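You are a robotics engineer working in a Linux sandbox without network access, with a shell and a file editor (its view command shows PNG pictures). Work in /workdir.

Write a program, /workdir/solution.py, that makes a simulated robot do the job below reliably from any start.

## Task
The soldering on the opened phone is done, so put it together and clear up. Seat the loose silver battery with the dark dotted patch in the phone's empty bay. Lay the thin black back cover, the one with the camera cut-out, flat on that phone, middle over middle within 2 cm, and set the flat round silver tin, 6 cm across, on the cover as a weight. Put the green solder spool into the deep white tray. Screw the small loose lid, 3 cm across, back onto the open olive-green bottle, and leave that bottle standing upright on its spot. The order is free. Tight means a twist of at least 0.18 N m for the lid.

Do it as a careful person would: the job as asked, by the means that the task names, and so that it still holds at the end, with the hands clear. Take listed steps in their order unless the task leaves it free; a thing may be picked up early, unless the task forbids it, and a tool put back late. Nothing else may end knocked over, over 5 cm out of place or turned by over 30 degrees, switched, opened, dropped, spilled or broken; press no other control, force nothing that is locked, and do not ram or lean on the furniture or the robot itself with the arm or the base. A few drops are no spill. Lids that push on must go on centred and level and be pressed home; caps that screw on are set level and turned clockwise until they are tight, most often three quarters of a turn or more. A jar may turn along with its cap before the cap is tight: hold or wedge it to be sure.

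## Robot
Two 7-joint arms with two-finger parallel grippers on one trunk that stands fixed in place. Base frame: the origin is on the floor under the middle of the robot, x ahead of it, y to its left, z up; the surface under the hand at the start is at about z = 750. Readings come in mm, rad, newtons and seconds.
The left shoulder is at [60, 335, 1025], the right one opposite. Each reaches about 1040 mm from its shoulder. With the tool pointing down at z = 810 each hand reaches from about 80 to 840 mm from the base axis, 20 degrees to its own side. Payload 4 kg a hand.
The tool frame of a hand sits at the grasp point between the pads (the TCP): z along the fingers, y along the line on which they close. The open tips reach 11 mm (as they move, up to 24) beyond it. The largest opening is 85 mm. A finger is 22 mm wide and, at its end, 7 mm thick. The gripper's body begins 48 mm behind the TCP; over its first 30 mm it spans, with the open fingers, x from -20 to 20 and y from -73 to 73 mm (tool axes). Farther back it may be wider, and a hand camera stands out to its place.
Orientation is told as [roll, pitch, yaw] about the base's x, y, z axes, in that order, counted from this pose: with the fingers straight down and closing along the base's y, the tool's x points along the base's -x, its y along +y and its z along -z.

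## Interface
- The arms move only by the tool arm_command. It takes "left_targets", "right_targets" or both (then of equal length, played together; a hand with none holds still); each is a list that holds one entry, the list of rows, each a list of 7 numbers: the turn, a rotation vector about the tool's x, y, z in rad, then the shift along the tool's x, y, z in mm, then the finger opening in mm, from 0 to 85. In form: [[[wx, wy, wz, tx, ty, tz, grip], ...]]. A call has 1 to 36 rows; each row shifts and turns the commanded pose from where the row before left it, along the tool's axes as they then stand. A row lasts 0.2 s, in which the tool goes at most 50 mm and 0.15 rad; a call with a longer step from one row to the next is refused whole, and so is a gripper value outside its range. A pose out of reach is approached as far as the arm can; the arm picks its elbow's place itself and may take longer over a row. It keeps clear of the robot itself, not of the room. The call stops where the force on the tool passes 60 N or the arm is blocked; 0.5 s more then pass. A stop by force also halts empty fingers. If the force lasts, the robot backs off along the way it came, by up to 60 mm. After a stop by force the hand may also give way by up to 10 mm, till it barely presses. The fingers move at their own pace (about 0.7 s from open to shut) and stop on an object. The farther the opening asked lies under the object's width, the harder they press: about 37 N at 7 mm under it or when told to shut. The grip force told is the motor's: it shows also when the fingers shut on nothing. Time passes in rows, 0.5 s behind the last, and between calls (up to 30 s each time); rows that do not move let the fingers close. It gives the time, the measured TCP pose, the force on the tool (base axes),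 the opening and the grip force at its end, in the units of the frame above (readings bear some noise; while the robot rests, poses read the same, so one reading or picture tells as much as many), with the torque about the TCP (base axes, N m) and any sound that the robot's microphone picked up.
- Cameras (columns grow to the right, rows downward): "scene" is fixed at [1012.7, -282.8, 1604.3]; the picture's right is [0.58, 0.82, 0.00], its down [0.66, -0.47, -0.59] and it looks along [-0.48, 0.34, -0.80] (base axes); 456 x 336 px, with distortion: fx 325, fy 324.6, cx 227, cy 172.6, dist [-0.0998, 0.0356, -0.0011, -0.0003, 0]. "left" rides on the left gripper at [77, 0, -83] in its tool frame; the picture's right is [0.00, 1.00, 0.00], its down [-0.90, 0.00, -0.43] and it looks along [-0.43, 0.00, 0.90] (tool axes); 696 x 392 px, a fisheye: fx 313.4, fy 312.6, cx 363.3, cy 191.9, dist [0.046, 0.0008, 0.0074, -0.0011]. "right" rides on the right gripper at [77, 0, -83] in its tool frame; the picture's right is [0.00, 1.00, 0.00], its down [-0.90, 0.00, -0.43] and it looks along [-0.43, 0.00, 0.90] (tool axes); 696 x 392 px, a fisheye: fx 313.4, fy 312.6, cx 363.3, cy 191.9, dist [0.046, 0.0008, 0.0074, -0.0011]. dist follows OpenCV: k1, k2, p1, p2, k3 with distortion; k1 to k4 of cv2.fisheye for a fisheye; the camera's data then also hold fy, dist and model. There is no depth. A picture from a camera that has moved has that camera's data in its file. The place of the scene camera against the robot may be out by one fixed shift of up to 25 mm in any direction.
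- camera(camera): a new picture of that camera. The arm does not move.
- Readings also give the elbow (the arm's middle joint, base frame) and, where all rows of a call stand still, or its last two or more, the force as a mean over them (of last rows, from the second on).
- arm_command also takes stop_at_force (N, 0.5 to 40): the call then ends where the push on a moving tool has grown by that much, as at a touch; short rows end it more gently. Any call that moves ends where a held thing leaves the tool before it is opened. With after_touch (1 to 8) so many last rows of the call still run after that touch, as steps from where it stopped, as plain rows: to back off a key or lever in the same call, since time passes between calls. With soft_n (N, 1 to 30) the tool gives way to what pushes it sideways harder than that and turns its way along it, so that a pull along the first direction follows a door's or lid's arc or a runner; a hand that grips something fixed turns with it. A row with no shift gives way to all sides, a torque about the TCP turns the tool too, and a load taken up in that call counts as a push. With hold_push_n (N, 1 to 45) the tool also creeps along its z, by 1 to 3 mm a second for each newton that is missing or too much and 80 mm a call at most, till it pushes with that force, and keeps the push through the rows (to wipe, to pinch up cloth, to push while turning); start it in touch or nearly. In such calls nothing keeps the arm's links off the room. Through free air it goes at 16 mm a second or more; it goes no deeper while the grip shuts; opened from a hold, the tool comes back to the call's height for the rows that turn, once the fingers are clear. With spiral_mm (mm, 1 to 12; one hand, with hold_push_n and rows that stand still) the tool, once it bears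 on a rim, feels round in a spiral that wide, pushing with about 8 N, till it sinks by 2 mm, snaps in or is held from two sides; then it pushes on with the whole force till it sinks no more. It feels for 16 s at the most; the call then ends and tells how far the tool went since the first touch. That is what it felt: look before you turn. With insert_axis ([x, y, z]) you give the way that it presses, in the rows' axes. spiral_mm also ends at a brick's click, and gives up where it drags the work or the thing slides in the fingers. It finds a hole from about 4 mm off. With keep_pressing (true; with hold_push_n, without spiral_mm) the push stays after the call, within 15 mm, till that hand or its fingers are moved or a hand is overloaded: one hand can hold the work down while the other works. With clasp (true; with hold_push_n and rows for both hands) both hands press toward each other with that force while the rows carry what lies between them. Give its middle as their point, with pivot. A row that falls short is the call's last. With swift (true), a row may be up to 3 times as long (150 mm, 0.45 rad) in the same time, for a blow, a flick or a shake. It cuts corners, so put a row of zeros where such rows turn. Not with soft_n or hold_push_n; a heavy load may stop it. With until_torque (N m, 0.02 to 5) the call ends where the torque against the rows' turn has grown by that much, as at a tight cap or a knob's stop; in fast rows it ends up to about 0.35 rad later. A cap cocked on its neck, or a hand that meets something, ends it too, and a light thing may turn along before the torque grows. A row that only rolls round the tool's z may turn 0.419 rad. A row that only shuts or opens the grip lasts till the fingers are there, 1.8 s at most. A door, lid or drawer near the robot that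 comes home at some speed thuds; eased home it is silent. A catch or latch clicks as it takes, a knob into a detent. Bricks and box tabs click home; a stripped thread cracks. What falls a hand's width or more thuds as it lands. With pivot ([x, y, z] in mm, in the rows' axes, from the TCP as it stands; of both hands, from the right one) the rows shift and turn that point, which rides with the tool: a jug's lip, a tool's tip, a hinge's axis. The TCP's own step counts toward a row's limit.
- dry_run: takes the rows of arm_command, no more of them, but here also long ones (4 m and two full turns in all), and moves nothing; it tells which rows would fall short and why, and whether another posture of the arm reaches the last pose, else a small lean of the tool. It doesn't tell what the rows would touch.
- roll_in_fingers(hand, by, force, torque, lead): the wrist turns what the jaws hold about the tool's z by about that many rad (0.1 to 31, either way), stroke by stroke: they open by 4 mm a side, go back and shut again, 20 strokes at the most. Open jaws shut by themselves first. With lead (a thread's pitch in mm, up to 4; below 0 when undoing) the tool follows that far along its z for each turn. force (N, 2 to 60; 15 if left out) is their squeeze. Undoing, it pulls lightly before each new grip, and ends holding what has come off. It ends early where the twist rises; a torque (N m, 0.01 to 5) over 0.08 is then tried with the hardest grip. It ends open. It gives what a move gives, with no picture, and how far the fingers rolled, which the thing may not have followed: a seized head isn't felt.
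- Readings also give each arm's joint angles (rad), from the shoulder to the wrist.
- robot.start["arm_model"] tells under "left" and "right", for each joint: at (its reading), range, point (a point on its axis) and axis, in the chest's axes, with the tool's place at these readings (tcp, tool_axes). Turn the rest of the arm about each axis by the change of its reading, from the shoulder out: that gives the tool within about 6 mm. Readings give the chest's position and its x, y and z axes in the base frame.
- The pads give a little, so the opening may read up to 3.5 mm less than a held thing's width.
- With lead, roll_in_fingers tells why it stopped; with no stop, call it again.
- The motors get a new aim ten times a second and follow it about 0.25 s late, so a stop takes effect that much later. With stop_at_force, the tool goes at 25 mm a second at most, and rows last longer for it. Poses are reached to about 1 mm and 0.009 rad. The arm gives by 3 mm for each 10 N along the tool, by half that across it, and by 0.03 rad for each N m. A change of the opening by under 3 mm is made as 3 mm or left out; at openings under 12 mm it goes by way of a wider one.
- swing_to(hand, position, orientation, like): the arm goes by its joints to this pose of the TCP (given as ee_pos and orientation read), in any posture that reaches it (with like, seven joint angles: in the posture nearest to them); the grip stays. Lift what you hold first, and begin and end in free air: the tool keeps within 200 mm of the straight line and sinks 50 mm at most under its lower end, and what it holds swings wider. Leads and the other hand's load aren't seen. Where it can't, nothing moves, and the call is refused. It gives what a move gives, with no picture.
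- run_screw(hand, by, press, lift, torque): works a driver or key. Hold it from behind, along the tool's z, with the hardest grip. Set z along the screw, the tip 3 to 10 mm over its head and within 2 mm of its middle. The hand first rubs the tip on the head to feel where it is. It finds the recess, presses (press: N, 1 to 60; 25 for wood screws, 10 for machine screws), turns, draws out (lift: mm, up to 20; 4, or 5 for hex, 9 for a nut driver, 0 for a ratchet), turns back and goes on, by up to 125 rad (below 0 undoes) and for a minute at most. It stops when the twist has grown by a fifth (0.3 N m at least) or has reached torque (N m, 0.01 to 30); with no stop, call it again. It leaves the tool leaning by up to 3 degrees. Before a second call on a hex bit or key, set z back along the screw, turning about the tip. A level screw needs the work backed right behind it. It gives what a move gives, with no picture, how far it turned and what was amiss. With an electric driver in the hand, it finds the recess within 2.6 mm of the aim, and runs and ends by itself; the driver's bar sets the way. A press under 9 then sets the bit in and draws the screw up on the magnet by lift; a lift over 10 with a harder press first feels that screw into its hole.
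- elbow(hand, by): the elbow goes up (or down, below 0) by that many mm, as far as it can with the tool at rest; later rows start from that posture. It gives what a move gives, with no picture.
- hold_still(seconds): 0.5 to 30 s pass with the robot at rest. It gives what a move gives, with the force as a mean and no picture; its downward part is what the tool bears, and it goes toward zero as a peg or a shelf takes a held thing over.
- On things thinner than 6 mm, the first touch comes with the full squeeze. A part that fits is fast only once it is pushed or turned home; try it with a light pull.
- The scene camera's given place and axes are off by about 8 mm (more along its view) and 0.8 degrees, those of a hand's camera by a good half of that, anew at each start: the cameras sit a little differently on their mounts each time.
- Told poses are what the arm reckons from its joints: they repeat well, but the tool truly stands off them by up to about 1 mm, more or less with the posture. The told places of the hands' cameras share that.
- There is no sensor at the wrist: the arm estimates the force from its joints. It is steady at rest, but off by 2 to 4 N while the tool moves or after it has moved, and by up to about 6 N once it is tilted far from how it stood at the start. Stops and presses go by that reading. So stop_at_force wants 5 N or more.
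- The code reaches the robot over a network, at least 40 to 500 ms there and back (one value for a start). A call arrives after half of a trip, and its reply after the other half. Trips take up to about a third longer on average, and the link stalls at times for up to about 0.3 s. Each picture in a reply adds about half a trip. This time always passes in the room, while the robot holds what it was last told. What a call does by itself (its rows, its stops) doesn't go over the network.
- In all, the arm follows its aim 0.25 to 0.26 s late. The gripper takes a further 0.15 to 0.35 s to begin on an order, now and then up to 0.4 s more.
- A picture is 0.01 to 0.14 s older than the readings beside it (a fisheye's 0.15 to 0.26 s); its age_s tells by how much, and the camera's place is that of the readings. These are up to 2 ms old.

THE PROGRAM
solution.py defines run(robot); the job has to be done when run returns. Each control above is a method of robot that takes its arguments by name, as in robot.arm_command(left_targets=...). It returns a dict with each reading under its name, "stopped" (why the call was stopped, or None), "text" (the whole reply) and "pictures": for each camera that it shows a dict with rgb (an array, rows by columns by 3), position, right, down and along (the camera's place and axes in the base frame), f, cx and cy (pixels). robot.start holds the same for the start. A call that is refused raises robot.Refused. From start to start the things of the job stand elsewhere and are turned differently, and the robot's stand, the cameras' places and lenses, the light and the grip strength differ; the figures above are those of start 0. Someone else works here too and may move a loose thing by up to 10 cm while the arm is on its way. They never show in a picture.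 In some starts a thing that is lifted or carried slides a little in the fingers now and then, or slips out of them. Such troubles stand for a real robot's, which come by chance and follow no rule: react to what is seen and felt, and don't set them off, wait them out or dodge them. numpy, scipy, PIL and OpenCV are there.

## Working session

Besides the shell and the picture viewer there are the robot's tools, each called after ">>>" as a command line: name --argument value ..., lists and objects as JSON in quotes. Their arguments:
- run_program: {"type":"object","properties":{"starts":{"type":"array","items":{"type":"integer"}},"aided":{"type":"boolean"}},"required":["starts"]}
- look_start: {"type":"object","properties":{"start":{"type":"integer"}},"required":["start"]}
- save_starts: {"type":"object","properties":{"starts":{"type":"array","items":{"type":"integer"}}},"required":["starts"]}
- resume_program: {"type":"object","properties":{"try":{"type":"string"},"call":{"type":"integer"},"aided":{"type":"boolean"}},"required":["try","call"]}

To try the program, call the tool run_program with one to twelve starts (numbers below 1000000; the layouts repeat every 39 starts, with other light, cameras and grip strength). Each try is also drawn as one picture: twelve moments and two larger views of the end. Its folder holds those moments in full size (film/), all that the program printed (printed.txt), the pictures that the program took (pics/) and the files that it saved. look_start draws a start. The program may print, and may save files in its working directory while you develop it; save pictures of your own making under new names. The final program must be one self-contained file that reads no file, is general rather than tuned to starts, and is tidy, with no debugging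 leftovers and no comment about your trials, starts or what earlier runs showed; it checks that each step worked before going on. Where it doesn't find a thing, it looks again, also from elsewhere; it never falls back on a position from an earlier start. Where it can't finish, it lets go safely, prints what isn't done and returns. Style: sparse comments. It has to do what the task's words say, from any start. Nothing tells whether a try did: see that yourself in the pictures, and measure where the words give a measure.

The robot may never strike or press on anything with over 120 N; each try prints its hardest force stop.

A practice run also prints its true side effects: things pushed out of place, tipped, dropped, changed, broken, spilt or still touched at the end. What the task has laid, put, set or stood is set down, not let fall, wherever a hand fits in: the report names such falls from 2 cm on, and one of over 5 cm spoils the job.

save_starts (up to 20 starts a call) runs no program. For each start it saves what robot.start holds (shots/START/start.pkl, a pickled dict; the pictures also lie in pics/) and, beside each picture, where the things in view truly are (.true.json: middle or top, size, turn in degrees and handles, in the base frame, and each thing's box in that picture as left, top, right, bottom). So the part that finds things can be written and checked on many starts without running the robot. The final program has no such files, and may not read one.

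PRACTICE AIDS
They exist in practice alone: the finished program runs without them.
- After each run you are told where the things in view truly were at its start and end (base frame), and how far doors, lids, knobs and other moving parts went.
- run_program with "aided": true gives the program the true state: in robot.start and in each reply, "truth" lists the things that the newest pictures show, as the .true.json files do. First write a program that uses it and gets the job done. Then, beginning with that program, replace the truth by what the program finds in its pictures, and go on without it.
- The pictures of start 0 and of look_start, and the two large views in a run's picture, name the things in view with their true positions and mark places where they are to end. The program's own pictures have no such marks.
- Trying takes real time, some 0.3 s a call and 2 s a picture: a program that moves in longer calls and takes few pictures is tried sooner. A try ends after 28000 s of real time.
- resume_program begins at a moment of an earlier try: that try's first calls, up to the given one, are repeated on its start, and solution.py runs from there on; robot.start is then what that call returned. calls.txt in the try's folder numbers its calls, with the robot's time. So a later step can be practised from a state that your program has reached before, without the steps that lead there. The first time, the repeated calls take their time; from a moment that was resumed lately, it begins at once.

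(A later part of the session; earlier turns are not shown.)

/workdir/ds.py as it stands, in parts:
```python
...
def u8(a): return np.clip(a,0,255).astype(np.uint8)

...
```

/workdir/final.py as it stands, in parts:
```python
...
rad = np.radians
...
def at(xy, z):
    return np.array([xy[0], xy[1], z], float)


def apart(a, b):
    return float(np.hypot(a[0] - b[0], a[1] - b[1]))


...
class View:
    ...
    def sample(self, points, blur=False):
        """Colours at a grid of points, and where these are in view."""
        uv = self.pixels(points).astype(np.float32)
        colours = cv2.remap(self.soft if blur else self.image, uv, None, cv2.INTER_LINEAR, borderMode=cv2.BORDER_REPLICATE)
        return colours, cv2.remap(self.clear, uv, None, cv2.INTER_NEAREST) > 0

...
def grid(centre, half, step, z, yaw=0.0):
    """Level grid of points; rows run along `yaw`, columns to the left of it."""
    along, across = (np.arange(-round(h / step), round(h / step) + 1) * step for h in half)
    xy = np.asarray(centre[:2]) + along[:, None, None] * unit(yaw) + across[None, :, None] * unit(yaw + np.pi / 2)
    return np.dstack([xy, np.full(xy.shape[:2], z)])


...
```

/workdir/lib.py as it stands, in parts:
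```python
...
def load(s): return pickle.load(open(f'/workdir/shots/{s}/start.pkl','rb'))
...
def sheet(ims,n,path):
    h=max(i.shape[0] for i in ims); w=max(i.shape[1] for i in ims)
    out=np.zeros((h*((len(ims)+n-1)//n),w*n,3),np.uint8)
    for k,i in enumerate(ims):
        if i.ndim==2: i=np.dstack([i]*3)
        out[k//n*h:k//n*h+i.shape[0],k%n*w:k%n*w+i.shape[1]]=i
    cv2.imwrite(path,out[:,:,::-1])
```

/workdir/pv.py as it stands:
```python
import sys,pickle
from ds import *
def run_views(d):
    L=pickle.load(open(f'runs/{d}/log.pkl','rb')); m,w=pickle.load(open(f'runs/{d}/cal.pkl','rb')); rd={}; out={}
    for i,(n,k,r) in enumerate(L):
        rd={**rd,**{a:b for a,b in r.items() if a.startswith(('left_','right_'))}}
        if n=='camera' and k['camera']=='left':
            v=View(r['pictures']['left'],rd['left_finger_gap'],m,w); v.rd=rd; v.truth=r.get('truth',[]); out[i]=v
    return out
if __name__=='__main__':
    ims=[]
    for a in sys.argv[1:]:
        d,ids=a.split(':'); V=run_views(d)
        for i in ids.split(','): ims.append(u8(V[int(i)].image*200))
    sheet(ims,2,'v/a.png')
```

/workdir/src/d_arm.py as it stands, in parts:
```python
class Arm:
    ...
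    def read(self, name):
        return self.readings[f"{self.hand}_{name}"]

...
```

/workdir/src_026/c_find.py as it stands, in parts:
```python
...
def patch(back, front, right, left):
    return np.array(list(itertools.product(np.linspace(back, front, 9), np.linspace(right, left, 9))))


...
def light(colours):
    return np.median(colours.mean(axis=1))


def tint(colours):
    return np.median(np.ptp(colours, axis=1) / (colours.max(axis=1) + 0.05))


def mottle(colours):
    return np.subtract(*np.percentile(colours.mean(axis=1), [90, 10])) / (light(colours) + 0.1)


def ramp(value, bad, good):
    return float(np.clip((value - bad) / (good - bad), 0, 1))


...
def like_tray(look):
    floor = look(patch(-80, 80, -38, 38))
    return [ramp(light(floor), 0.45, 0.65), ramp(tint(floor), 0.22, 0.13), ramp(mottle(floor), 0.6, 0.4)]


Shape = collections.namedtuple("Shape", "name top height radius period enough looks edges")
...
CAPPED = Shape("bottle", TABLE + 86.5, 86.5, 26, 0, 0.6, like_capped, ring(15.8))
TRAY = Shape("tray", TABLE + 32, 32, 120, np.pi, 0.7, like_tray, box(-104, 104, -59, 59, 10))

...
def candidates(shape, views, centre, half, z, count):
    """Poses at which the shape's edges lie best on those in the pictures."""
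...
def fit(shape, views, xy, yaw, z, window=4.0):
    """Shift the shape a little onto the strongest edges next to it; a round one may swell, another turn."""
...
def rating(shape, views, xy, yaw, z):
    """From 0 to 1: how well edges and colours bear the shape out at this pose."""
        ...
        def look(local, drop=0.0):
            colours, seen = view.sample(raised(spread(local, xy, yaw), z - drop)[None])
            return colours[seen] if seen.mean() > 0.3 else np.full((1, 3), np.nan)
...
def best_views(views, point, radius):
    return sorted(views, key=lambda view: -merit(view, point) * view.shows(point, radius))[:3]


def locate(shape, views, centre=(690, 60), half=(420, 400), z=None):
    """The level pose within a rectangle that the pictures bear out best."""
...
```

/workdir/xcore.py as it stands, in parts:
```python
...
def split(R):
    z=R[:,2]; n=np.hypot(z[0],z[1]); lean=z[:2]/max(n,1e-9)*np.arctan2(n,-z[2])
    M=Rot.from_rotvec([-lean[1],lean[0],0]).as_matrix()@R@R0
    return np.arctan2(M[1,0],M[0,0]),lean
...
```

```bash
cd /workdir; for s in 6 7 10 13 14 15; do echo == $s; grep -n "tray\|!!!!!" runs/027_start$s/trace.txt | cut -c1-150 | head -14; done; python pv.py 027_start6:34 027_start14:34 027_start15:34 027_start7:34 2>&1 | tail -1; grep -n "check_place" runs/027_start{6,14,15,7}/trace.txt | grep stow | head -20
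```

```text
== 6
23:     LOC tray 6 0.94 [783.8 -73.6] 67.1 z782.0  err [-1.2  1.4] 0.1 ztrue None tilt None 
42:     LOC tray 1 0.98 [784. -74.] 66.9 z782.0  err [-1.  1.] -0.1 ztrue [750.0, 782.0] tilt 0 
51:     LOC tray 1 0.02 [784.4 -74.4] 67.0 z782.0  err [-0.6  0.6] 0.0 ztrue [750.0, 782.0] tilt 0 LOW
59:     LOC tray 2 0.56 [784.  -73.6] 67.1 z783.0  err [-1.   1.4] 0.1 ztrue [750.0, 782.0] tilt 0 LOW
60:     SET tray 2 0.57 [783.9 -73.6] 67.1 z782.3  err [-1.1  1.4] 0.1 ztrue [750.0, 782.0] tilt 0 LOW
61:     LOC tray 2 0.51 [ 882.8 -134.6] 67.1 z791.0  err [ 97.8 -59.6] 0.1 ztrue [750.0, 782.0] tilt 0 LOW
62:     SET tray 2 0.52 [ 885.8 -133. ] 67.2 z792.8 [-3. -7.] err [100.8 -58. ] 0.2 ztrue [750.0, 782.0] tilt 0 LOW
63:     LOC tray 2 0.54 [778. -71.] 66.8 z799.0  err [-7.  4.] -0.2 ztrue [750.0, 782.0] tilt 0 LOW
64:     SET tray 2 0.43 [781.6 -72.9] 67.0 z789.9 [ 3. -3.] err [-3.4  2.1] -0.0 ztrue [750.0, 782.0] tilt 0 LOW
83:     LOC tray 6 0.41 [318.2 261.4] 90.3 z783.0  err [-466.8  336.4] 23.3 ztrue None tilt None LOW
84:     SET tray 6 0.43 [316.9 267.9] 93.0 z779.2 [-3.  3.] err [-468.1  342.9] 26.0 ztrue None tilt None LOW
85:     LOC tray 6 0.55 [1006.6 -228.4] 90.1 z791.0  err [ 221.6 -153.4] 23.1 ztrue None tilt None LOW
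86:     SET tray 6 0.54 [1006.4 -227.7] 90.5 z791.3  err [ 221.4 -152.7] 23.5 ztrue None tilt None LOW
87:     LOC tray 6 0.55 [ 999.2 -222.6] 90.0 z799.0  err [ 214.2 -147.6] 23.0 ztrue None tilt None LOW
== 7
23:     LOC tray 6 0.87 [ 724.8 -134.2] 90.0 z782.0  err [-4.2 -1.2] 180.0 ztrue None tilt None 
42:     LOC tray 1 0.92 [ 724.6 -134.6] 90.0 z782.0  err [-4.4 -1.6] 180.0 ztrue [750.0, 782.0] tilt 0 
51:     LOC tray 1 0.53 [ 724.8 -134.8] 90.0 z782.0  err [-4.2 -1.8] 180.0 ztrue [750.0, 782.0] tilt 0 LOW
59:     LOC tray 2 0.75 [ 725.  -134.4] 89.8 z783.0  err [-4.  -1.4] 179.8 ztrue [750.0, 782.0] tilt 0 LOW
60:     SET tray 2 0.70 [ 725.4 -134.1] 89.9 z784.9 [-1. -2.] err [-3.6 -1.1] 179.9 ztrue [750.0, 782.0] tilt 0 LOW
61:     LOC tray 2 0.66 [ 727.8 -135.2] 89.9 z791.0  err [-1.2 -2.2] 179.9 ztrue [750.0, 782.0] tilt 0 LOW
62:     SET tray 2 0.63 [ 727.9 -134.2] 89.8 z785.9  err [-1.1 -1.2] 179.8 ztrue [750.0, 782.0] tilt 0 LOW
63:     LOC tray 2 0.48 [ 724.2 -136. ] 90.0 z799.0  err [-4.8 -3. ] 180.0 ztrue [750.0, 782.0] tilt 0 LOW
64:     SET tray 2 0.43 [ 730.  -132.7] 89.9 z793.9  err [1.  0.3] 179.9 ztrue [750.0, 782.0] tilt 0 LOW
83:     LOC tray 6 0.54 [724.  -50.6] 91.2 z783.0  err [-5.  82.4] -178.8 ztrue None tilt None LOW
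84:     SET tray 6 0.55 [725.1 -51.1] 90.4 z792.5 [ 3. -4.] err [-3.9 81.9] -179.6 ztrue None tilt None LOW
85:     LOC tray 6 0.62 [ 726. -130.] 89.9 z791.0  err [-3.  3.] 179.9 ztrue None tilt None LOW
86:     SET tray 6 0.62 [ 726.5 -129.1] 89.8 z792.9 [0. 2.] err [-2.5  3.9] 179.8 ztrue None tilt None LOW
87:     LOC tray 6 0.61 [ 726.6 -126.2] 89.8 z799.0  err [-2.4  6.8] 179.8 ztrue None tilt None LOW
== 10
23:     LOC tray 6 0.93 [ 721.  -146.8] 81.9 z782.0  err [ 0.  -0.8] 179.9 ztrue None tilt None 
42:     LOC tray 1 0.94 [ 721.4 -145.8] 80.9 z782.0  err [0.4 0.2] 178.9 ztrue [750.0, 782.0] tilt 0 
51:     LOC tray 1 0.05 [ 722.2 -148.6] 81.9 z782.0  err [ 1.2 -2.6] 179.9 ztrue [750.0, 782.0] tilt 0 LOW
59:     LOC tray 2 0.78 [ 721.  -147.2] 81.9 z783.0  err [ 0.  -1.2] 179.9 ztrue [750.0, 782.0] tilt 0 
60:     SET tray 2 0.74 [ 721.2 -147.2] 82.0 z784.1  err [ 0.2 -1.2] 180.0 ztrue [750.0, 782.0] tilt 0 LOW
61:     LOC tray 2 0.70 [ 720.8 -147. ] 82.0 z791.0  err [-0.2 -1. ] -180.0 ztrue [750.0, 782.0] tilt 0 LOW
62:     SET tray 2 0.72 [ 724.1 -147.2] 81.6 z785.8  err [ 3.1 -1.2] 179.6 ztrue [750.0, 782.0] tilt 0 LOW
63:     LOC tray 2 0.57 [ 721.2 -148. ] 81.7 z799.0  err [ 0.2 -2. ] 179.7 ztrue [750.0, 782.0] tilt 0 LOW
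64:     SET tray 2 0.65 [ 721.  -148.1] 81.9 z797.5 [-0. -3.] err [-0.  -2.1] 179.9 ztrue [750.0, 782.0] tilt 0 LOW
== 13
23:     LOC tray 6 0.92 [ 684.8 -181. ] 90.3 z782.0  err [5.8 2. ] -179.7 ztrue None tilt None 
42:     LOC tray 1 0.83 [ 676.4 -180.4] 90.3 z782.0  err [-2.6  2.6] -179.7 ztrue [750.0, 782.0] tilt 0 
51:     LOC tray 1 0.40 [ 676.2 -184.2] 90.2 z782.0  err [-2.8 -1.2] -179.8 ztrue [750.0, 782.0] tilt 0 LOW
59:     LOC tray 2 0.68 [ 677.  -181.8] 90.1 z783.0  err [-2.   1.2] -179.9 ztrue [750.0, 782.0] tilt 0 LOW
60:     SET tray 2 0.71 [ 677.2 -182.2] 90.3 z784.6  err [-1.8  0.8] -179.7 ztrue [750.0, 782.0] tilt 0 LOW
61:     LOC tray 2 0.78 [ 680.2 -182.8] 90.0 z791.0  err [1.2 0.2] -180.0 ztrue [750.0, 782.0] tilt 0 
62:     SET tray 2 0.82 [ 680.  -182.1] 90.2 z787.1  err [1.  0.9] -179.8 ztrue [750.0, 782.0] tilt 0 
63:     LOC tray 2 0.53 [ 683.  -190.4] 90.2 z799.0  err [ 4.  -7.4] -179.8 ztrue [750.0, 782.0] tilt 0 LOW
64:     SET tray 2 0.53 [ 682.7 -189.5] 90.2 z798.1  err [ 3.7 -6.5] -179.8 ztrue [750.0, 782.0] tilt 0 LOW
== 14
23:     LOC tray 6 0.87 [ 724.2 -182.6] 90.0 z782.0  err [-4.8  0.4] 180.0 ztrue None tilt None 
42:     LOC tray 1 0.90 [ 723.8 -183. ] 90.1 z782.0  err [-5.2  0. ] -179.9 ztrue [750.0, 782.0] tilt 0 
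51:     LOC tray 1 0.00 [ 723.8 -183.8] 90.0 z782.0  err [-5.2 -0.8] 180.0 ztrue [750.0, 782.0] tilt 0 LOW
59:     LOC tray 2 0.45 [ 724.2 -182.6] 90.0 z783.0  err [-4.8  0.4] 180.0 ztrue [750.0, 782.0] tilt 0 LOW
60:     SET tray 2 0.52 [ 726.3 -182.7] 89.9 z784.9  err [-2.7  0.3] 179.9 ztrue [750.0, 782.0] tilt 0 LOW
61:     LOC tray 2 0.60 [ 726.  -182.6] 89.6 z791.0  err [-3.   0.4] 179.6 ztrue [750.0, 782.0] tilt 0 LOW
62:     SET tray 2 0.53 [ 726.3 -182.7] 89.9 z784.8  err [-2.7  0.3] 179.9 ztrue [750.0, 782.0] tilt 0 LOW
63:     LOC tray 2 0.56 [ 727.8 -183. ] 89.9 z799.0  err [-1.2  0. ] 179.9 ztrue [750.0, 782.0] tilt 0 LOW
64:     SET tray 2 0.65 [ 727.8 -182.9] 90.0 z795.6  err [-1.2  0.1] 180.0 ztrue [750.0, 782.0] tilt 0 LOW
83:     LOC tray 6 0.34 [317.2 317. ] 90.3 z783.0  err [-411.8  500. ] -179.7 ztrue None tilt None LOW
84:     SET tray 6 0.33 [309.3 325.3] 90.3 z770.3 [1. 4.] err [-419.7  508.3] -179.7 ztrue None tilt None LOW
85:     LOC tray 6 0.40 [ 725.  -183.6] 89.9 z791.0  err [-4.  -0.6] 179.9 ztrue None tilt None LOW
86:     SET tray 6 0.33 [ 725.6 -183.8] 89.8 z793.5 [-0.  3.] err [-3.4 -0.8] 179.8 ztrue None tilt None LOW
87:     LOC tray 6 0.57 [ 725.8 -172.2] 89.9 z799.0  err [-3.2 10.8] 179.9 ztrue None tilt None LOW
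== 15
23:     LOC tray 6 0.91 [ 812.2 -114.6] 101.7 z782.0  err [-1.8  0.4] -0.3 ztrue None tilt None 
42:     LOC tray 1 0.96 [ 812.8 -114.2] 101.0 z782.0  err [-1.2  0.8] -1.0 ztrue [750.0, 782.0] tilt 0 
51:     LOC tray 1 0.39 [807.6 -94.8] 101.9 z782.0  err [-6.4 20.2] -0.1 ztrue [750.0, 782.0] tilt 0 LOW
59:     LOC tray 2 0.69 [ 811.8 -114.4] 101.6 z783.0  err [-2.2  0.6] -0.4 ztrue [750.0, 782.0] tilt 0 LOW
60:     SET tray 2 0.65 [ 812.  -114.4] 101.6 z783.0  err [-2.   0.6] -0.4 ztrue [750.0, 782.0] tilt 0 LOW
61:     LOC tray 2 0.48 [ 809.6 -114. ] 101.6 z791.0  err [-4.4  1. ] -0.4 ztrue [750.0, 782.0] tilt 0 LOW
62:     SET tray 2 0.57 [ 810. -111.] 101.6 z786.4  err [-4.  4.] -0.4 ztrue [750.0, 782.0] tilt 0 LOW
63:     LOC tray 2 0.47 [ 807.  -110.6] 101.7 z799.0  err [-7.   4.4] -0.3 ztrue [750.0, 782.0] tilt 0 LOW
64:     SET tray 2 0.49 [ 807.9 -110.5] 101.7 z800.2 [ 1. -4.] err [-6.1  4.5] -0.3 ztrue [750.0, 782.0] tilt 0 LOW
83:     LOC tray 6 0.55 [ 812.2 -114.8] 101.7 z783.0  err [-1.8  0.2] -0.3 ztrue None tilt None LOW
84:     SET tray 6 0.56 [ 812.3 -114.6] 101.4 z782.0  err [-1.7  0.4] -0.6 ztrue None tilt None LOW
85:     LOC tray 6 0.58 [ 808.8 -108.4] 101.3 z791.0  err [-5.2  6.6] -0.7 ztrue None tilt None LOW
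86:     SET tray 6 0.53 [ 810.2 -109.2] 101.8 z787.0  err [-3.8  5.8] -0.2 ztrue None tilt None LOW
87:     LOC tray 6 0.54 [ 999.8 -265.4] 90.0 z799.0  err [ 185.8 -150.4] -12.0 ztrue None tilt None LOW
KeyError: 34
runs/027_start6/trace.txt:50:38   pic ['check_place', 'stow_spool']
runs/027_start14/trace.txt:50:38   pic ['check_place', 'stow_spool']
runs/027_start14/trace.txt:113:82   pic ['check_place', 'stow_spool']
runs/027_start14/trace.txt:189:143   pic ['check_place', 'stow_spool']
runs/027_start14/trace.txt:204:151   pic ['check_place', 'stow_spool']
runs/027_start15/trace.txt:50:38   pic ['check_place', 'stow_spool']
runs/027_start15/trace.txt:113:82   pic ['check_place', 'stow_spool']
runs/027_start15/trace.txt:182:138   pic ['check_place', 'stow_spool']
runs/027_start15/trace.txt:245:182   pic ['check_place', 'stow_spool']
runs/027_start15/trace.txt:314:238   pic ['check_place', 'stow_spool']
runs/027_start15/trace.txt:377:282   pic ['check_place', 'stow_spool']
runs/027_start7/trace.txt:50:38   pic ['check_place', 'stow_spool']
runs/027_start7/trace.txt:113:82   pic ['check_place', 'stow_spool']
runs/027_start7/trace.txt:185:140   pic ['check_place', 'stow_spool']
runs/027_start7/trace.txt:200:148   pic ['check_place', 'stow_spool']
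```

```bash
cd /workdir; ls; sed -n 1,60p ds.py; cat > t11.py <<'E'
from pv import *
ims=[]
for d,ids in (('027_start14',[11,14,30,38]),('027_start6',[11,14,30,38]),('027_start13',[11,14,30,38])):
    V=run_views(d); L=pickle.load(open(f'runs/{d}/log.pkl','rb'))
    t=[t for t in L[0][2]['truth'] if t['name']=='white tray'][0]; c=t.get('top',t.get('centre'))
    for i in ids:
        if i not in V: print(d,i,list(V)[:12]); continue
        col,seen=V[i].sample(grid(c,(125,85),0.55,782,rad(t['yaw'])))
        ims.append(u8(col*200*(0.5+0.5*seen[...,None])))
sheet(ims,6,'v/a.png')
E
python t11.py
```

```text
cal1.py
ds.py
e1.py
e2.py
e3.py
e4.py
e5.py
e6.py
e7.py
e8.py
final.py
j.py
lib.py
mk.sh
pics
pv.py
q0.npy
runs
shots
slide.py
solution.py
src
src_021
src_026
start0
t1.py
t10.py
t2.py
t3.py
t4.py
t5.py
t9.py
tab.py
tab.txt
v
xcore.py
import pickle,glob,os,sys,time
import numpy as np,cv2
from lib import sheet
_src=''.join(open('/workdir/src/'+f).read() for f in ('a_head.py','b_view.py','c_find.py') if os.path.exists('/workdir/src/'+f))
exec(compile(_src,'parts','exec'))
def shots(f):
    out=[];rd={};T={}
    for n,k,r in pickle.load(open(f,'rb')):
        rd={**rd,**{a:b for a,b in r.items() if a.startswith(('left_','right_'))}}
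        for t in r.get('truth',[]):
            if t['name']=='lid' and t['centre'][0]>900: continue
            if t['name']=='white tray' and 'top' not in t: t={**t,'top':t['centre']}
            T={**T,t['name']:t}
        if n=='camera' and k['camera']=='left': out.append((r['pictures']['left'],rd,T))
    return [(p,r,{**T,**t}) for p,r,t in out]
RUNS=[f for f in sorted(glob.glob('/workdir/runs/01[56]*/log.pkl')) if '015_start9' not in f and 'start17' not in f]
def mount_of(f,S):
    c=f[:-7]+'mount2.npy'
    if not os.path.exists(c): np.save(c,calibrate([View(p,r['left_finger_gap']) for p,r,T in S]))
    return np.load(c)
def ctr(t): return np.array(t.get('top',t.get('centre')),float)
def u8(a): return np.clip(a,0,255).astype(np.uint8)

def views(f):
    S=shots(f); m=mount_of(f,S); w=np.median(np.concatenate([p['rgb'][20:120,250:450].reshape(-1,3) for p,r,T in S[3:5]]),0)
    return [(View(p,r['left_finger_gap'],m,w),T) for p,r,T in S]
```

View /workdir/v/a.png

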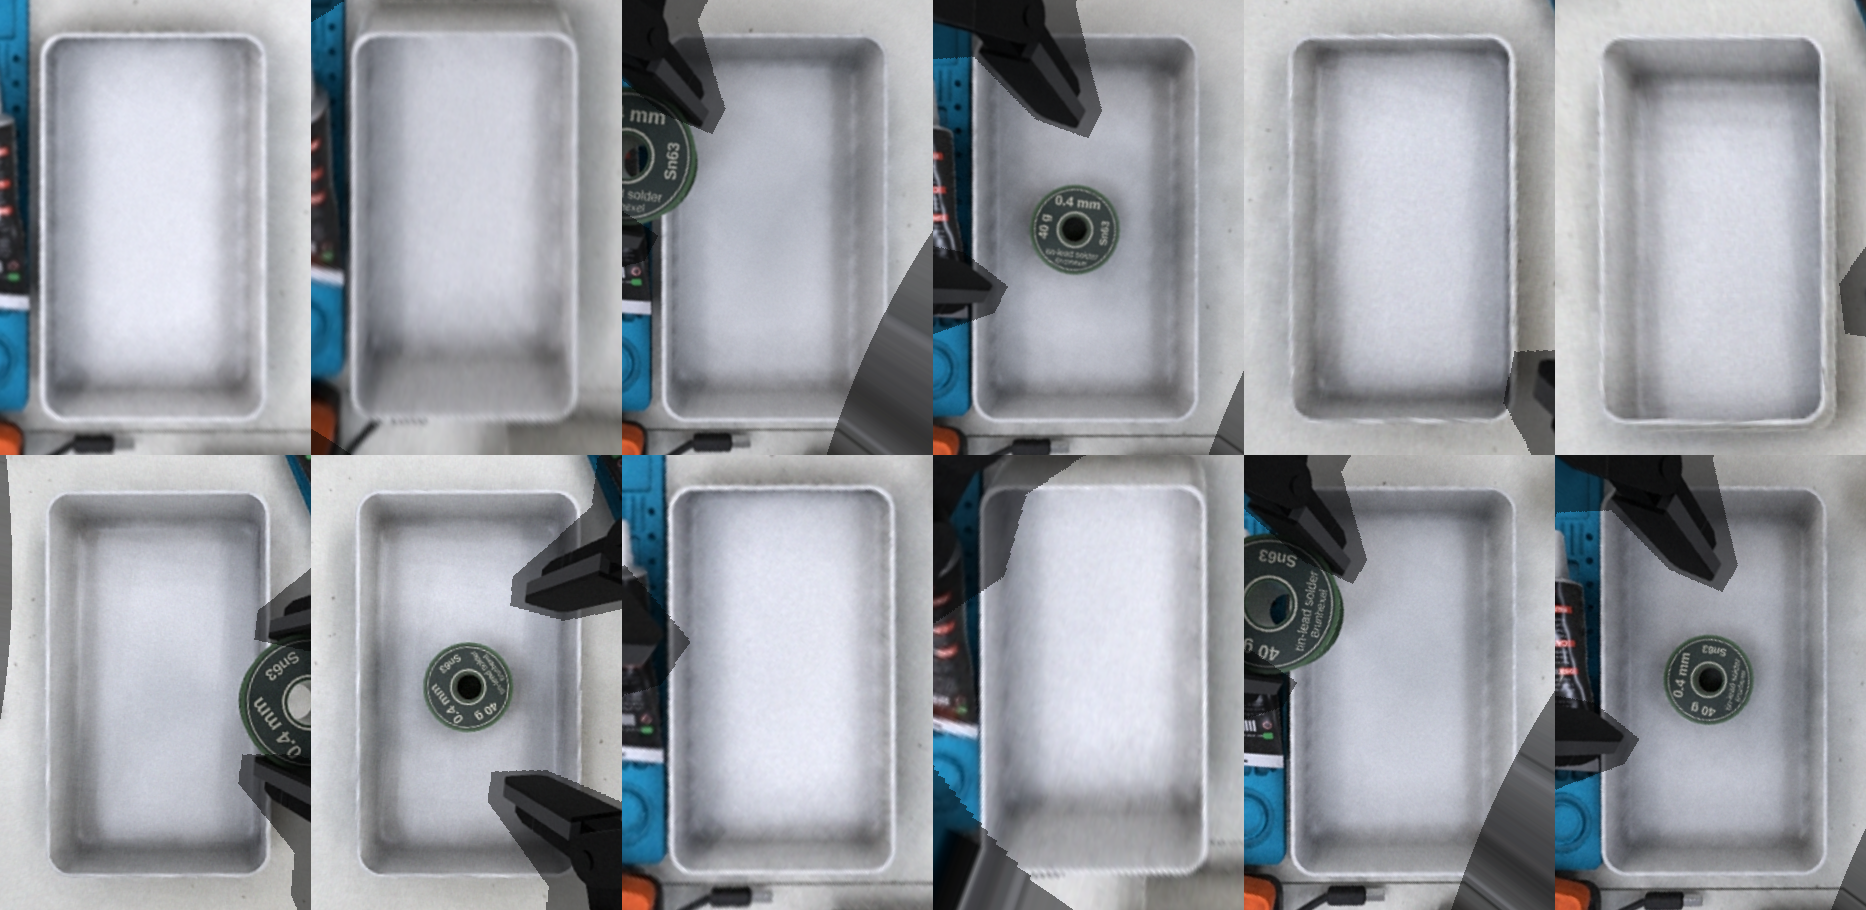

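```bash
cd /workdir; sed -n 84,116p runs/027_start14/trace.txt | grep "LOC\|SET\|!!!" | cut -c1-150; python - <<'E'
p='/workdir/src/c_find.py'; s=open(p).read()
a='''    floor = look(patch(-80, 80, -38, 38))
    return [ramp(light(floor), 0.45, 0.65), ramp(tint(floor), 0.22, 0.13), ramp(mottle(floor), 0.6, 0.4)]
'''
b='''    floor = look(patch(-80, 80, -38, 38))
    bare = np.mean(floor.mean(axis=1) > 0.7 * light(floor))
    return [ramp(light(floor), 0.45, 0.62), ramp(tint(floor), 0.22, 0.13), ramp(bare, 0.55, 0.7)]
'''
assert a in s; open(p,'w').write(s.replace(a,b))
E
cat > t12.py <<'E'
from pv import *
import glob
for d in sys.argv[1:]:
    V=run_views(d); L=pickle.load(open(f'runs/{d}/log.pkl','rb'))
    t=[t for t in L[0][2]['truth'] if t['name']=='white tray'][0]; c=np.array(t.get('top',t.get('centre')))
    tr=open(f'runs/{d}/trace.txt').read().split('\n')
    groups=[]; cur=[]
    for l in tr:
        if '=====' in l and 'seat' in l: break
        if '  pic ' in l: cur.append((int(l.split()[0]),l))
        if 'LOC tray' in l and cur: groups.append(cur); cur=[]
        elif 'LOC' in l and 'bottle' not in l: cur=[]
    out=[]
    for g in groups[:7]:
        vs=[V[i] for i,_ in g][-6:]
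        f=locate(TRAY,vs) if len(vs)==6 else locate(TRAY,vs,c[:2],(120,120))
        # best wrong
        w=[]
        if len(vs)==6:
            for z in (782,791,799):
                for xy,yaw in candidates(TRAY,vs,(690,60),(420,400),z,12):
                    if apart(xy,c)>30:
                        u=best_views(vs,at(xy,z),120); xy,yaw=fit(TRAY,u,xy,yaw,z); w.append((round(rating(TRAY,u,xy,yaw,z),2),z,*np.round(xy)))
        out.append(f'{len(vs)}:{f.score:.2f} {np.round(f.xy-c[:2]).tolist()} {max(w) if w else ""}')
    print(d,' | '.join(out))
E
python t12.py 027_start6 027_start7 027_start11 027_start12 027_start14 027_start15 027_start13
```

```text
     SET tray 6 0.33 [309.3 325.3] 90.3 z770.3 [1. 4.] err [-419.7  508.3] -179.7 ztrue None tilt None LOW
     LOC tray 6 0.40 [ 725.  -183.6] 89.9 z791.0  err [-4.  -0.6] 179.9 ztrue None tilt None LOW
     SET tray 6 0.33 [ 725.6 -183.8] 89.8 z793.5 [-0.  3.] err [-3.4 -0.8] 179.8 ztrue None tilt None LOW
     LOC tray 6 0.57 [ 725.8 -172.2] 89.9 z799.0  err [-3.2 10.8] 179.9 ztrue None tilt None LOW
     SET tray 6 0.54 [ 726.5 -172.2] 89.8 z799.7  err [-2.5 10.8] 179.8 ztrue None tilt None LOW
     LOC tray 6 0.63 [ 317.  -187.8] 92.7 z783.0  err [-412.    -4.8] -177.3 ztrue None tilt None LOW
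     SET tray 6 0.75 [ 307.4 -186.3] 89.9 z765.3 [-0.  5.] err [-421.6   -3.3] 179.9 ztrue None tilt None LOW
     LOC tray 6 0.45 [ 725.8 -171.2] 90.0 z791.0  err [-3.2 11.8] 180.0 ztrue None tilt None LOW
     SET tray 6 0.10 [ 726.1 -173.7] 89.9 z790.2  err [-2.9  9.3] 179.9 ztrue None tilt None LOW
     LOC tray 6 0.38 [ 727.2 -184.6] 90.0 z799.0  err [-1.8 -1.6] 180.0 ztrue None tilt None LOW
     SET tray 6 0.22 [ 727.6 -177.9] 89.7 z797.3  err [-1.4  5.1] 179.7 ztrue None tilt None LOW
     LOC spool 1 0.91 [ 721.2 -182.6] 0.0 z780.1  err [-1.8  1.4] 0.0 ztrue [754.0, 780.0] tilt 0 
!!!!! let_go the spool does not stand in the tray
027_start6 6:0.94 [-1.0, 1.0] (0.63, 782, np.float64(762.0), np.float64(-307.0)) | 1:0.89 [-1.0, 1.0]  | 1:0.98 [-0.0, 1.0]  | 2:0.97 [-1.0, 1.0]  | 6:0.95 [-1.0, 1.0] (0.65, 791, np.float64(761.0), np.float64(-305.0)) | 6:0.93 [-1.0, 1.0] (0.52, 782, np.float64(763.0), np.float64(-305.0)) | 6:0.95 [-1.0, 1.0] (0.65, 791, np.float64(762.0), np.float64(-305.0))
027_start7 6:0.86 [-4.0, -1.0] (0.6, 782, np.float64(761.0), np.float64(-309.0)) | 1:0.85 [-4.0, -2.0]  | 1:0.97 [0.0, -2.0]  | 2:0.88 [-4.0, -1.0]  | 6:0.95 [-0.0, -1.0] (0.62, 791, np.float64(762.0), np.float64(-306.0)) | 6:0.86 [-4.0, -2.0] (0.42, 791, np.float64(323.0), np.float64(-186.0)) | 1:0.00 [-122.0, 41.0] 
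027_start11 6:0.88 [-1.0, -1.0] (0.48, 799, np.float64(763.0), np.float64(-342.0)) | 1:0.90 [-1.0, -1.0]  | 1:0.97 [-0.0, -1.0]  | 2:0.96 [-1.0, -1.0]  | 6:0.91 [-1.0, -1.0] (0.55, 799, np.float64(762.0), np.float64(-345.0)) | 6:0.89 [-0.0, -1.0] (0.53, 782, np.float64(314.0), np.float64(-190.0)) | 6:0.92 [-0.0, -1.0] (0.56, 799, np.float64(762.0), np.float64(-345.0))
027_start12 6:0.92 [-1.0, -3.0] (0.57, 782, np.float64(765.0), np.float64(-96.0)) | 1:0.92 [-1.0, -2.0]  | 1:0.91 [-5.0, -2.0]  | 2:0.96 [-1.0, -2.0]  | 6:0.93 [-1.0, -2.0] (0.33, 799, np.float64(288.0), np.float64(306.0)) | 6:0.91 [-1.0, -3.0] (0.66, 782, np.float64(313.0), np.float64(-187.0)) | 6:0.94 [-1.0, -2.0] (0.33, 782, np.float64(318.0), np.float64(250.0))
027_start14 6:0.81 [-5.0, 0.0] (0.73, 799, np.float64(726.0), np.float64(-147.0)) | 1:0.83 [-5.0, 0.0]  | 1:0.93 [-5.0, -1.0]  | 2:0.89 [-5.0, 0.0]  | 6:0.89 [-5.0, 0.0] (0.52, 799, np.float64(726.0), np.float64(-123.0)) | 6:0.86 [-5.0, 1.0] (0.56, 782, np.float64(315.0), np.float64(-187.0)) | 1:0.00 [-95.0, 107.0] 
027_start15 6:0.91 [-2.0, 0.0] (0.58, 782, np.float64(785.0), np.float64(-100.0)) | 1:0.90 [-1.0, 1.0]  | 1:0.97 [-2.0, -0.0]  | 2:0.97 [-2.0, 1.0]  | 6:0.93 [-2.0, 0.0] (0.58, 782, np.float64(785.0), np.float64(-103.0)) | 6:0.91 [-2.0, 0.0] (0.62, 782, np.float64(313.0), np.float64(-187.0)) | 1:0.00 [-119.0, 110.0] 
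027_start13 6:0.84 [6.0, 2.0] (0.69, 799, np.float64(683.0), np.float64(-146.0)) | 1:0.81 [-1.0, 1.0]  | 1:0.94 [-2.0, 0.0]  | 2:0.88 [-2.0, 1.0] 
```

```bash
cd /workdir; cp src/c_find.py /tmp/c.py; sed -i 's/like_tray, box(-104, 104, -59, 59, 10))/like_tray,\n             np.vstack([box(-104, 104, -58.5, 58.5, 10), box(-107, 107, -62, 62, 12)]))/' src/c_find.py; python t12.py 027_start6 027_start7 027_start12 027_start14 027_start13 | sed 's/np.float64//g'; cp /tmp/c.py src/c_find.py
```

```text
027_start6 6:0.91 [-1.0, 2.0] (0.54, 782, (761.0), (-310.0)) | 1:0.83 [-1.0, 1.0]  | 1:0.91 [-1.0, 1.0]  | 2:0.94 [-1.0, 1.0]  | 6:0.91 [-2.0, 2.0] (0.62, 782, (760.0), (-312.0)) | 6:0.91 [-1.0, 2.0] (0.5, 791, (765.0), (-302.0)) | 6:0.90 [-1.0, 1.0] (0.62, 782, (761.0), (-312.0))
027_start7 6:0.92 [-1.0, -1.0] (0.54, 782, (761.0), (-312.0)) | 1:0.85 [-4.0, -5.0]  | 1:0.89 [-1.0, -8.0]  | 2:0.94 [-1.0, -1.0]  | 6:0.91 [-0.0, -1.0] (0.57, 782, (761.0), (-314.0)) | 6:0.91 [-0.0, -1.0] (0.64, 799, (728.0), (-101.0)) | 1:0.00 [-117.0, 40.0] 
027_start12 6:0.90 [-2.0, -2.0] (0.44, 782, (316.0), (-129.0)) | 1:0.84 [-1.0, -2.0]  | 1:0.91 [-2.0, -2.0]  | 2:0.93 [-2.0, -1.0]  | 6:0.91 [-2.0, -2.0] (0.33, 782, (318.0), (248.0)) | 6:0.89 [-2.0, -2.0] (0.59, 782, (314.0), (-190.0)) | 6:0.91 [-2.0, -2.0] (0.31, 799, (289.0), (306.0))
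027_start14 6:0.86 [-1.0, 0.0] (0.69, 799, (726.0), (-148.0)) | 1:0.85 [-2.0, -3.0]  | 1:0.95 [-2.0, -1.0]  | 2:0.88 [-5.0, 0.0]  | 6:0.93 [-1.0, 0.0] (0.71, 799, (723.0), (-154.0)) | 6:0.93 [-1.0, 1.0] (0.7, 791, (726.0), (-147.0)) | 1:0.00 [-95.0, 99.0] 
027_start13 6:0.87 [3.0, 2.0] (0.67, 791, (681.0), (-151.0)) | 1:0.82 [1.0, -2.0]  | 1:0.91 [2.0, -9.0]  | 2:0.95 [2.0, 1.0] 
```

```bash
cd /workdir; for s in 6 7 10 11 12 13 14 15; do echo == $s; awk '/===== seat_battery/{f=1} f' runs/027_start$s/trace.txt | grep "LOW\|!!!!!\|SOUND\|swing<fly" | cut -c1-170 | head -30; done; python slide.py runs/027_*
```

```text
== 6
== 7
!!!!! let_go the left arm did not get there (stopped in row 3 (left hand): the held thing left the tool; the commanded pose is now the measured one)
     LOC battery 2 0.63 [558.3 264.2] 143.1 z771.0  err [-0.7 -2.8] 0.1 ztrue [752.0, 756.0] tilt 0 LOW
     SET battery 2 0.71 [558.2 264.9] 141.7 z770.8 [ -2. -16.] err [-0.8 -2.1] -1.3 ztrue [752.0, 756.0] tilt 0 LOW
!!!!! let_go the left arm did not get there (stopped in row 10 (left hand): the held thing left the tool; the commanded pose is now the measured one)
     LOC battery 2 0.74 [498.9 132.2] -161.2 z755.0  err [ 0.9 -0.8] -0.2 ztrue [762.0, 772.0] tilt 3 LOW
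255 t418 l touch<set_down<weigh_cover [422.8, 12.7, 785.0] F [-0.8, 0.5, 1.7] g 59.2 q  stopped in row 13 (left hand): the force on the tool changed by as muc   SOUND sna
     LOC bottle 1 0.00 [906.  171.8] 0.0 z833.0  err [-24.  -83.2] 0.0 ztrue [750.0, 833.0] tilt 0 LOW
     LOC bottle 2 0.63 [918.  257.3] 0.0 z850.0  err [-12.    2.3] 0.0 ztrue [750.0, 833.0] tilt 0 LOW
308 t491 l go<steady_bottle<start_lid [673.4, 256.0, 894.2] F [-0.6, 0.5, 0.4] g 0.0 q  stopped in row 5 (left hand): the held thing left the tool; the comman   SOUND thu
!!!!! let_go the left arm did not get there (stopped in row 5 (left hand): the held thing left the tool; the commanded pose is now the measured one)
     LOC lid 2 0.88 [658.3 273.8] 0.0 z761.5  err [-0.7 -1.2] 0.0 ztrue [749.0, 764.0] tilt 5 LOW
     SET lid 2 0.87 [658.3 274.1] 0.0 z762.0  err [-0.7 -0.9] 0.0 ztrue [749.0, 764.0] tilt 5 LOW
     LOC lid 2 0.67 [657.  272.7] 0.0 z769.5  err [-2.  -2.3] 0.0 ztrue [749.0, 764.0] tilt 5 LOW
     SET lid 2 0.87 [658.3 274. ] 0.0 z762.1  err [-0.7 -1. ] 0.0 ztrue [749.0, 764.0] tilt 5 LOW
     LOC lid 2 0.58 [655.3 273.5] 0.0 z777.5  err [-3.7 -1.5] 0.0 ztrue [749.0, 764.0] tilt 5 LOW
     SET lid 2 0.87 [658.3 274.1] 0.0 z762.0  err [-0.7 -0.9] 0.0 ztrue [749.0, 764.0] tilt 5 LOW
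== 10
122 t265 l touch<set_down<weigh_cover [375.6, 7.5, 784.9] F [0.4, -0.1, 0.9] g 59.6 q  stopped in row 13 (left hand): the force on the tool changed by as muc   SOUND snap
== 11
341 t590 l touch<set_down<weigh_cover [422.2, -37.5, 792.1] F [0.5, 1.0, 0.9] g 58.9 q  stopped in row 11 (left hand): the force on the tool changed by as muc   SOUND sna
== 12
388 t758 l touch<set_down<weigh_cover [422.6, -38.4, 785.4] F [1.6, 4.0, 0.8] g 59.6 q  stopped in row 14 (left hand): the force on the tool changed by as muc   SOUND sna
402 t784 l swing<fly<visit [659.6, 156.1, 934.7] F [2.9, 2.5, 2.0] g 85.2 q [0.2, 0.5, -0.0, 2.0, 0.0, -0.3, 0.0]   
== 13
107 t187 l touch<set_down<weigh_cover [375.6, -37.8, 784.8] F [0.0, -0.4, 0.1] g 59.6 q  stopped in row 14 (left hand): the force on the tool changed by as muc   SOUND sn
== 14
214 t380 l touch<set_down<weigh_cover [420.1, -36.4, 785.4] F [-4.1, 1.8, 1.2] g 59.9 q  stopped in row 14 (left hand): the force on the tool changed by as muc   SOUND sn
== 15
303 t616 l swing<fly<visit [422.4, -36.2, 935.1] F [0.9, -0.5, -2.0] g 68.9 q [0.9, 0.6, 0.2, 1.4, -0.1, 1.1, 0.9]   
363 t726 l touch<set_down<weigh_cover [421.4, -37.0, 785.3] F [0.3, -0.5, -3.2] g 60.1 q  stopped in row 14 (left hand): the force on the tool changed by as muc   SOUND s
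runs/027_start10 lid@175 [-1.0, -0.0, 22.0]->[-2.0, -1.0, 20.0] tilt 1->3
runs/027_start11 alcohol pad tin@341 [-5.0, 0.0, 13.0]->[-8.0, -0.0, 21.0] tilt 0->0
runs/027_start12 solder spool@33 [-7.0, 1.0, 12.0]->[-7.0, -1.0, 11.0] tilt 0->0; alcohol pad tin@385 [-8.0, -1.0, 12.0]->[-9.0, 0.0, 13.0] tilt 0->0
runs/027_start13 
runs/027_start14 
runs/027_start15 
runs/027_start6 
runs/027_start7 SLIP None@160(grip@None); SLIP None@183(grip@None); phone battery@205 [1.0, -0.0, 12.0]->[0.0, 1.0, 12.0] tilt 5->2; SLIP lid@308(grip@302); lid@349 [-1.0, -0.0, 22.0]->[-1.0, -0.0, 22.0] tilt 5->0
```

```bash
cd /workdir; python - <<'E'
import pickle,glob
for d in sorted(glob.glob('runs/02[1-7]_*')):
    try: L=pickle.load(open(d+'/log.pkl','rb'))
    except Exception: continue
    tr={}
    for l in open(d+'/trace.txt'):
        p=l.split()
        if p and p[0].isdigit() and len(p)>3: tr[int(p[0])]=p[3]
    out=[]
    for i,(n,k,r) in enumerate(L):
        for a,b in r.items():
            if 'sound' in a or 'heard' in a or 'micro' in a: out.append(f"{i} {tr.get(i)} {a}={b}")
    print(d[5:],out)
L=pickle.load(open('runs/027_start13/log.pkl','rb'))
print(L[107][2]['text'])
for i in range(100,112):
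    print(i,[(t['name'],t.get('centre'),t.get('foot_top_z'),t.get('tilt')) for t in L[i][2].get('truth',[]) if t['name'] in('back cover','opened phone','phone battery','alcohol pad tin')])
E
```

```text
021_start0 ['120 touch<set_down<weigh_cover heard=snap']
021_start1 ['139 touch<set_down<weigh_cover heard=snap']
021_start2 []
021_start3 ['326 go<release_bottle<let_go heard=thud']
022_start0 []
023_start0 []
024_start0 ['102 touch<set_down<weigh_cover heard=snap']
024_start1 ['129 touch<set_down<weigh_cover heard=snap']
024_start2 ['110 touch<set_down<weigh_cover heard=snap']
024_start3 ['124 touch<set_down<weigh_cover heard=snap']
025_start0 []
025_start1 ['58 go<steady_bottle<_real_run heard=thud']
025_start2 []
025_start3 []
026_start29 ['123 touch<set_down<weigh_cover heard=snap']
026_start4 []
026_start6 []
026_start7 ['114 touch<set_down<weigh_cover heard=snap']
026_start8 ['100 touch<set_down<weigh_cover heard=snap']
026_start9 ['100 touch<set_down<weigh_cover heard=snap']
027_start10 ['122 touch<set_down<weigh_cover heard=snap']
027_start11 ['341 touch<set_down<weigh_cover heard=snap']
027_start12 ['388 touch<set_down<weigh_cover heard=snap']
027_start13 ['107 touch<set_down<weigh_cover heard=snap']
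027_start14 ['214 touch<set_down<weigh_cover heard=snap']
027_start15 ['363 touch<set_down<weigh_cover heard=snap']
027_start6 []
027_start7 ['255 touch<set_down<weigh_cover heard=snap', '308 go<steady_bottle<start_lid heard=thud']
t: 186.9
left_ee_pos: [375.6, -37.8, 784.8]
left_orientation: [-0.002, 0.352, 2.279]
left_wrist_force: [0.0, -0.4, 0.1]
left_torque: [0.08, -0.06, 0.11]
left_finger_gap: 59.6
left_gripper_force: 40.2
left_joint angles: [0.916, 0.637, 0.08, 2.089, -0.634, 0.08, 0.625]
left_elbow: [217.0, 134.1, 1362.9]
right_ee_pos: [730.1, -189.9, 1239.8]
right_orientation: [0.01, 1.085, -2.925]
right_wrist_force: [0.0, 1.7, -0.3]
right_torque: [0.13, -0.05, -0.26]
right_finger_gap: 29.6
right_gripper_force: 0.1
right_joint angles: [0.227, 0.239, 0.031, 1.489, -0.037, 0.33, 0.037]
right_elbow: [159.3, -313.1, 1433.1]
left joints allow a turn about the tool's z of: [4.363, -4.363]
chest position: [-0.1, 0.0, 1024.9]
chest axes: [[1.0, 0.0, 0.0], [0.0, 1.0, 0.0], [0.0, 0.0, 1.0]]
heard: snap
stopped in row 14 (left hand): the force on the tool changed by as much as was asked; the commanded pose now lies on the row's line, as far along as the tool got
100 [('phone battery', [373.0, -55.0, 757.0], [755.0, 759.0], 0), ('back cover', [374.0, -37.0, 762.0], [760.0, 764.0], 0), ('opened phone', [374.0, -37.0, 756.0], [752.0, 760.0], 0), ('alcohol pad tin', [776.0, 120.0, 758.0], [750.0, 765.0], 0)]
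101 [('phone battery', [373.0, -55.0, 757.0], [755.0, 759.0], 0), ('back cover', [374.0, -37.0, 762.0], [760.0, 764.0], 0), ('opened phone', [374.0, -37.0, 756.0], [752.0, 760.0], 0), ('alcohol pad tin', [775.0, 120.0, 810.0], [802.0, 817.0], 0)]
102 [('phone battery', [373.0, -55.0, 757.0], [755.0, 759.0], 0), ('back cover', [374.0, -37.0, 762.0], [760.0, 764.0], 0), ('opened phone', [374.0, -37.0, 756.0], [752.0, 760.0], 0), ('alcohol pad tin', [346.0, -3.0, 809.0], [802.0, 817.0], 0)]
103 [('phone battery', [373.0, -55.0, 757.0], [755.0, 759.0], 0), ('back cover', [374.0, -37.0, 762.0], [760.0, 764.0], 0), ('opened phone', [374.0, -37.0, 756.0], [752.0, 760.0], 0), ('alcohol pad tin', [346.0, -3.0, 809.0], [802.0, 817.0], 0)]
104 [('phone battery', [373.0, -55.0, 757.0], [755.0, 759.0], 0), ('back cover', [374.0, -37.0, 762.0], [760.0, 764.0], 0), ('opened phone', [374.0, -37.0, 756.0], [752.0, 760.0], 0), ('alcohol pad tin', [346.0, -4.0, 809.0], [801.0, 817.0], 0)]
105 [('phone battery', [373.0, -55.0, 757.0], [755.0, 759.0], 0), ('back cover', [374.0, -37.0, 762.0], [760.0, 764.0], 0), ('opened phone', [374.0, -37.0, 756.0], [752.0, 760.0], 0), ('alcohol pad tin', [375.0, -37.0, 809.0], [801.0, 817.0], 0)]
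106 [('phone battery', [373.0, -55.0, 757.0], [755.0, 759.0], 0), ('back cover', [374.0, -37.0, 762.0], [760.0, 764.0], 0), ('opened phone', [374.0, -37.0, 756.0], [752.0, 760.0], 0), ('alcohol pad tin', [375.0, -37.0, 800.0], [792.0, 808.0], 0)]
107 [('phone battery', [373.0, -55.0, 757.0], [755.0, 759.0], 0), ('back cover', [374.0, -37.0, 762.0], [760.0, 764.0], 0), ('opened phone', [374.0, -37.0, 756.0], [752.0, 760.0], 0), ('alcohol pad tin', [375.0, -38.0, 770.0], [762.0, 778.0], 0)]
108 [('phone battery', [373.0, -55.0, 757.0], [755.0, 759.0], 0), ('back cover', [374.0, -37.0, 762.0], [760.0, 764.0], 0), ('opened phone', [374.0, -37.0, 756.0], [752.0, 760.0], 0), ('alcohol pad tin', [375.0, -38.0, 770.0], [762.0, 777.0], 0)]
109 [('phone battery', [373.0, -55.0, 757.0], [755.0, 759.0], 0), ('back cover', [374.0, -37.0, 762.0], [760.0, 764.0], 0), ('opened phone', [374.0, -37.0, 756.0], [752.0, 760.0], 0), ('alcohol pad tin', [375.0, -38.0, 770.0], [762.0, 777.0], 0)]
110 [('phone battery', [373.0, -55.0, 757.0], [755.0, 759.0], 0), ('back cover', [374.0, -37.0, 762.0], [760.0, 764.0], 0), ('opened phone', [374.0, -37.0, 756.0], [752.0, 760.0], 0), ('alcohol pad tin', [375.0, -38.0, 770.0], [762.0, 777.0], 0)]
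111 [('phone battery', [373.0, -55.0, 757.0], [755.0, 759.0], 0), ('back cover', [374.0, -37.0, 762.0], [760.0, 764.0], 0), ('opened phone', [374.0, -37.0, 756.0], [752.0, 760.0], 0), ('alcohol pad tin', [375.0, -38.0, 770.0], [762.0, 777.0], 0)]
```

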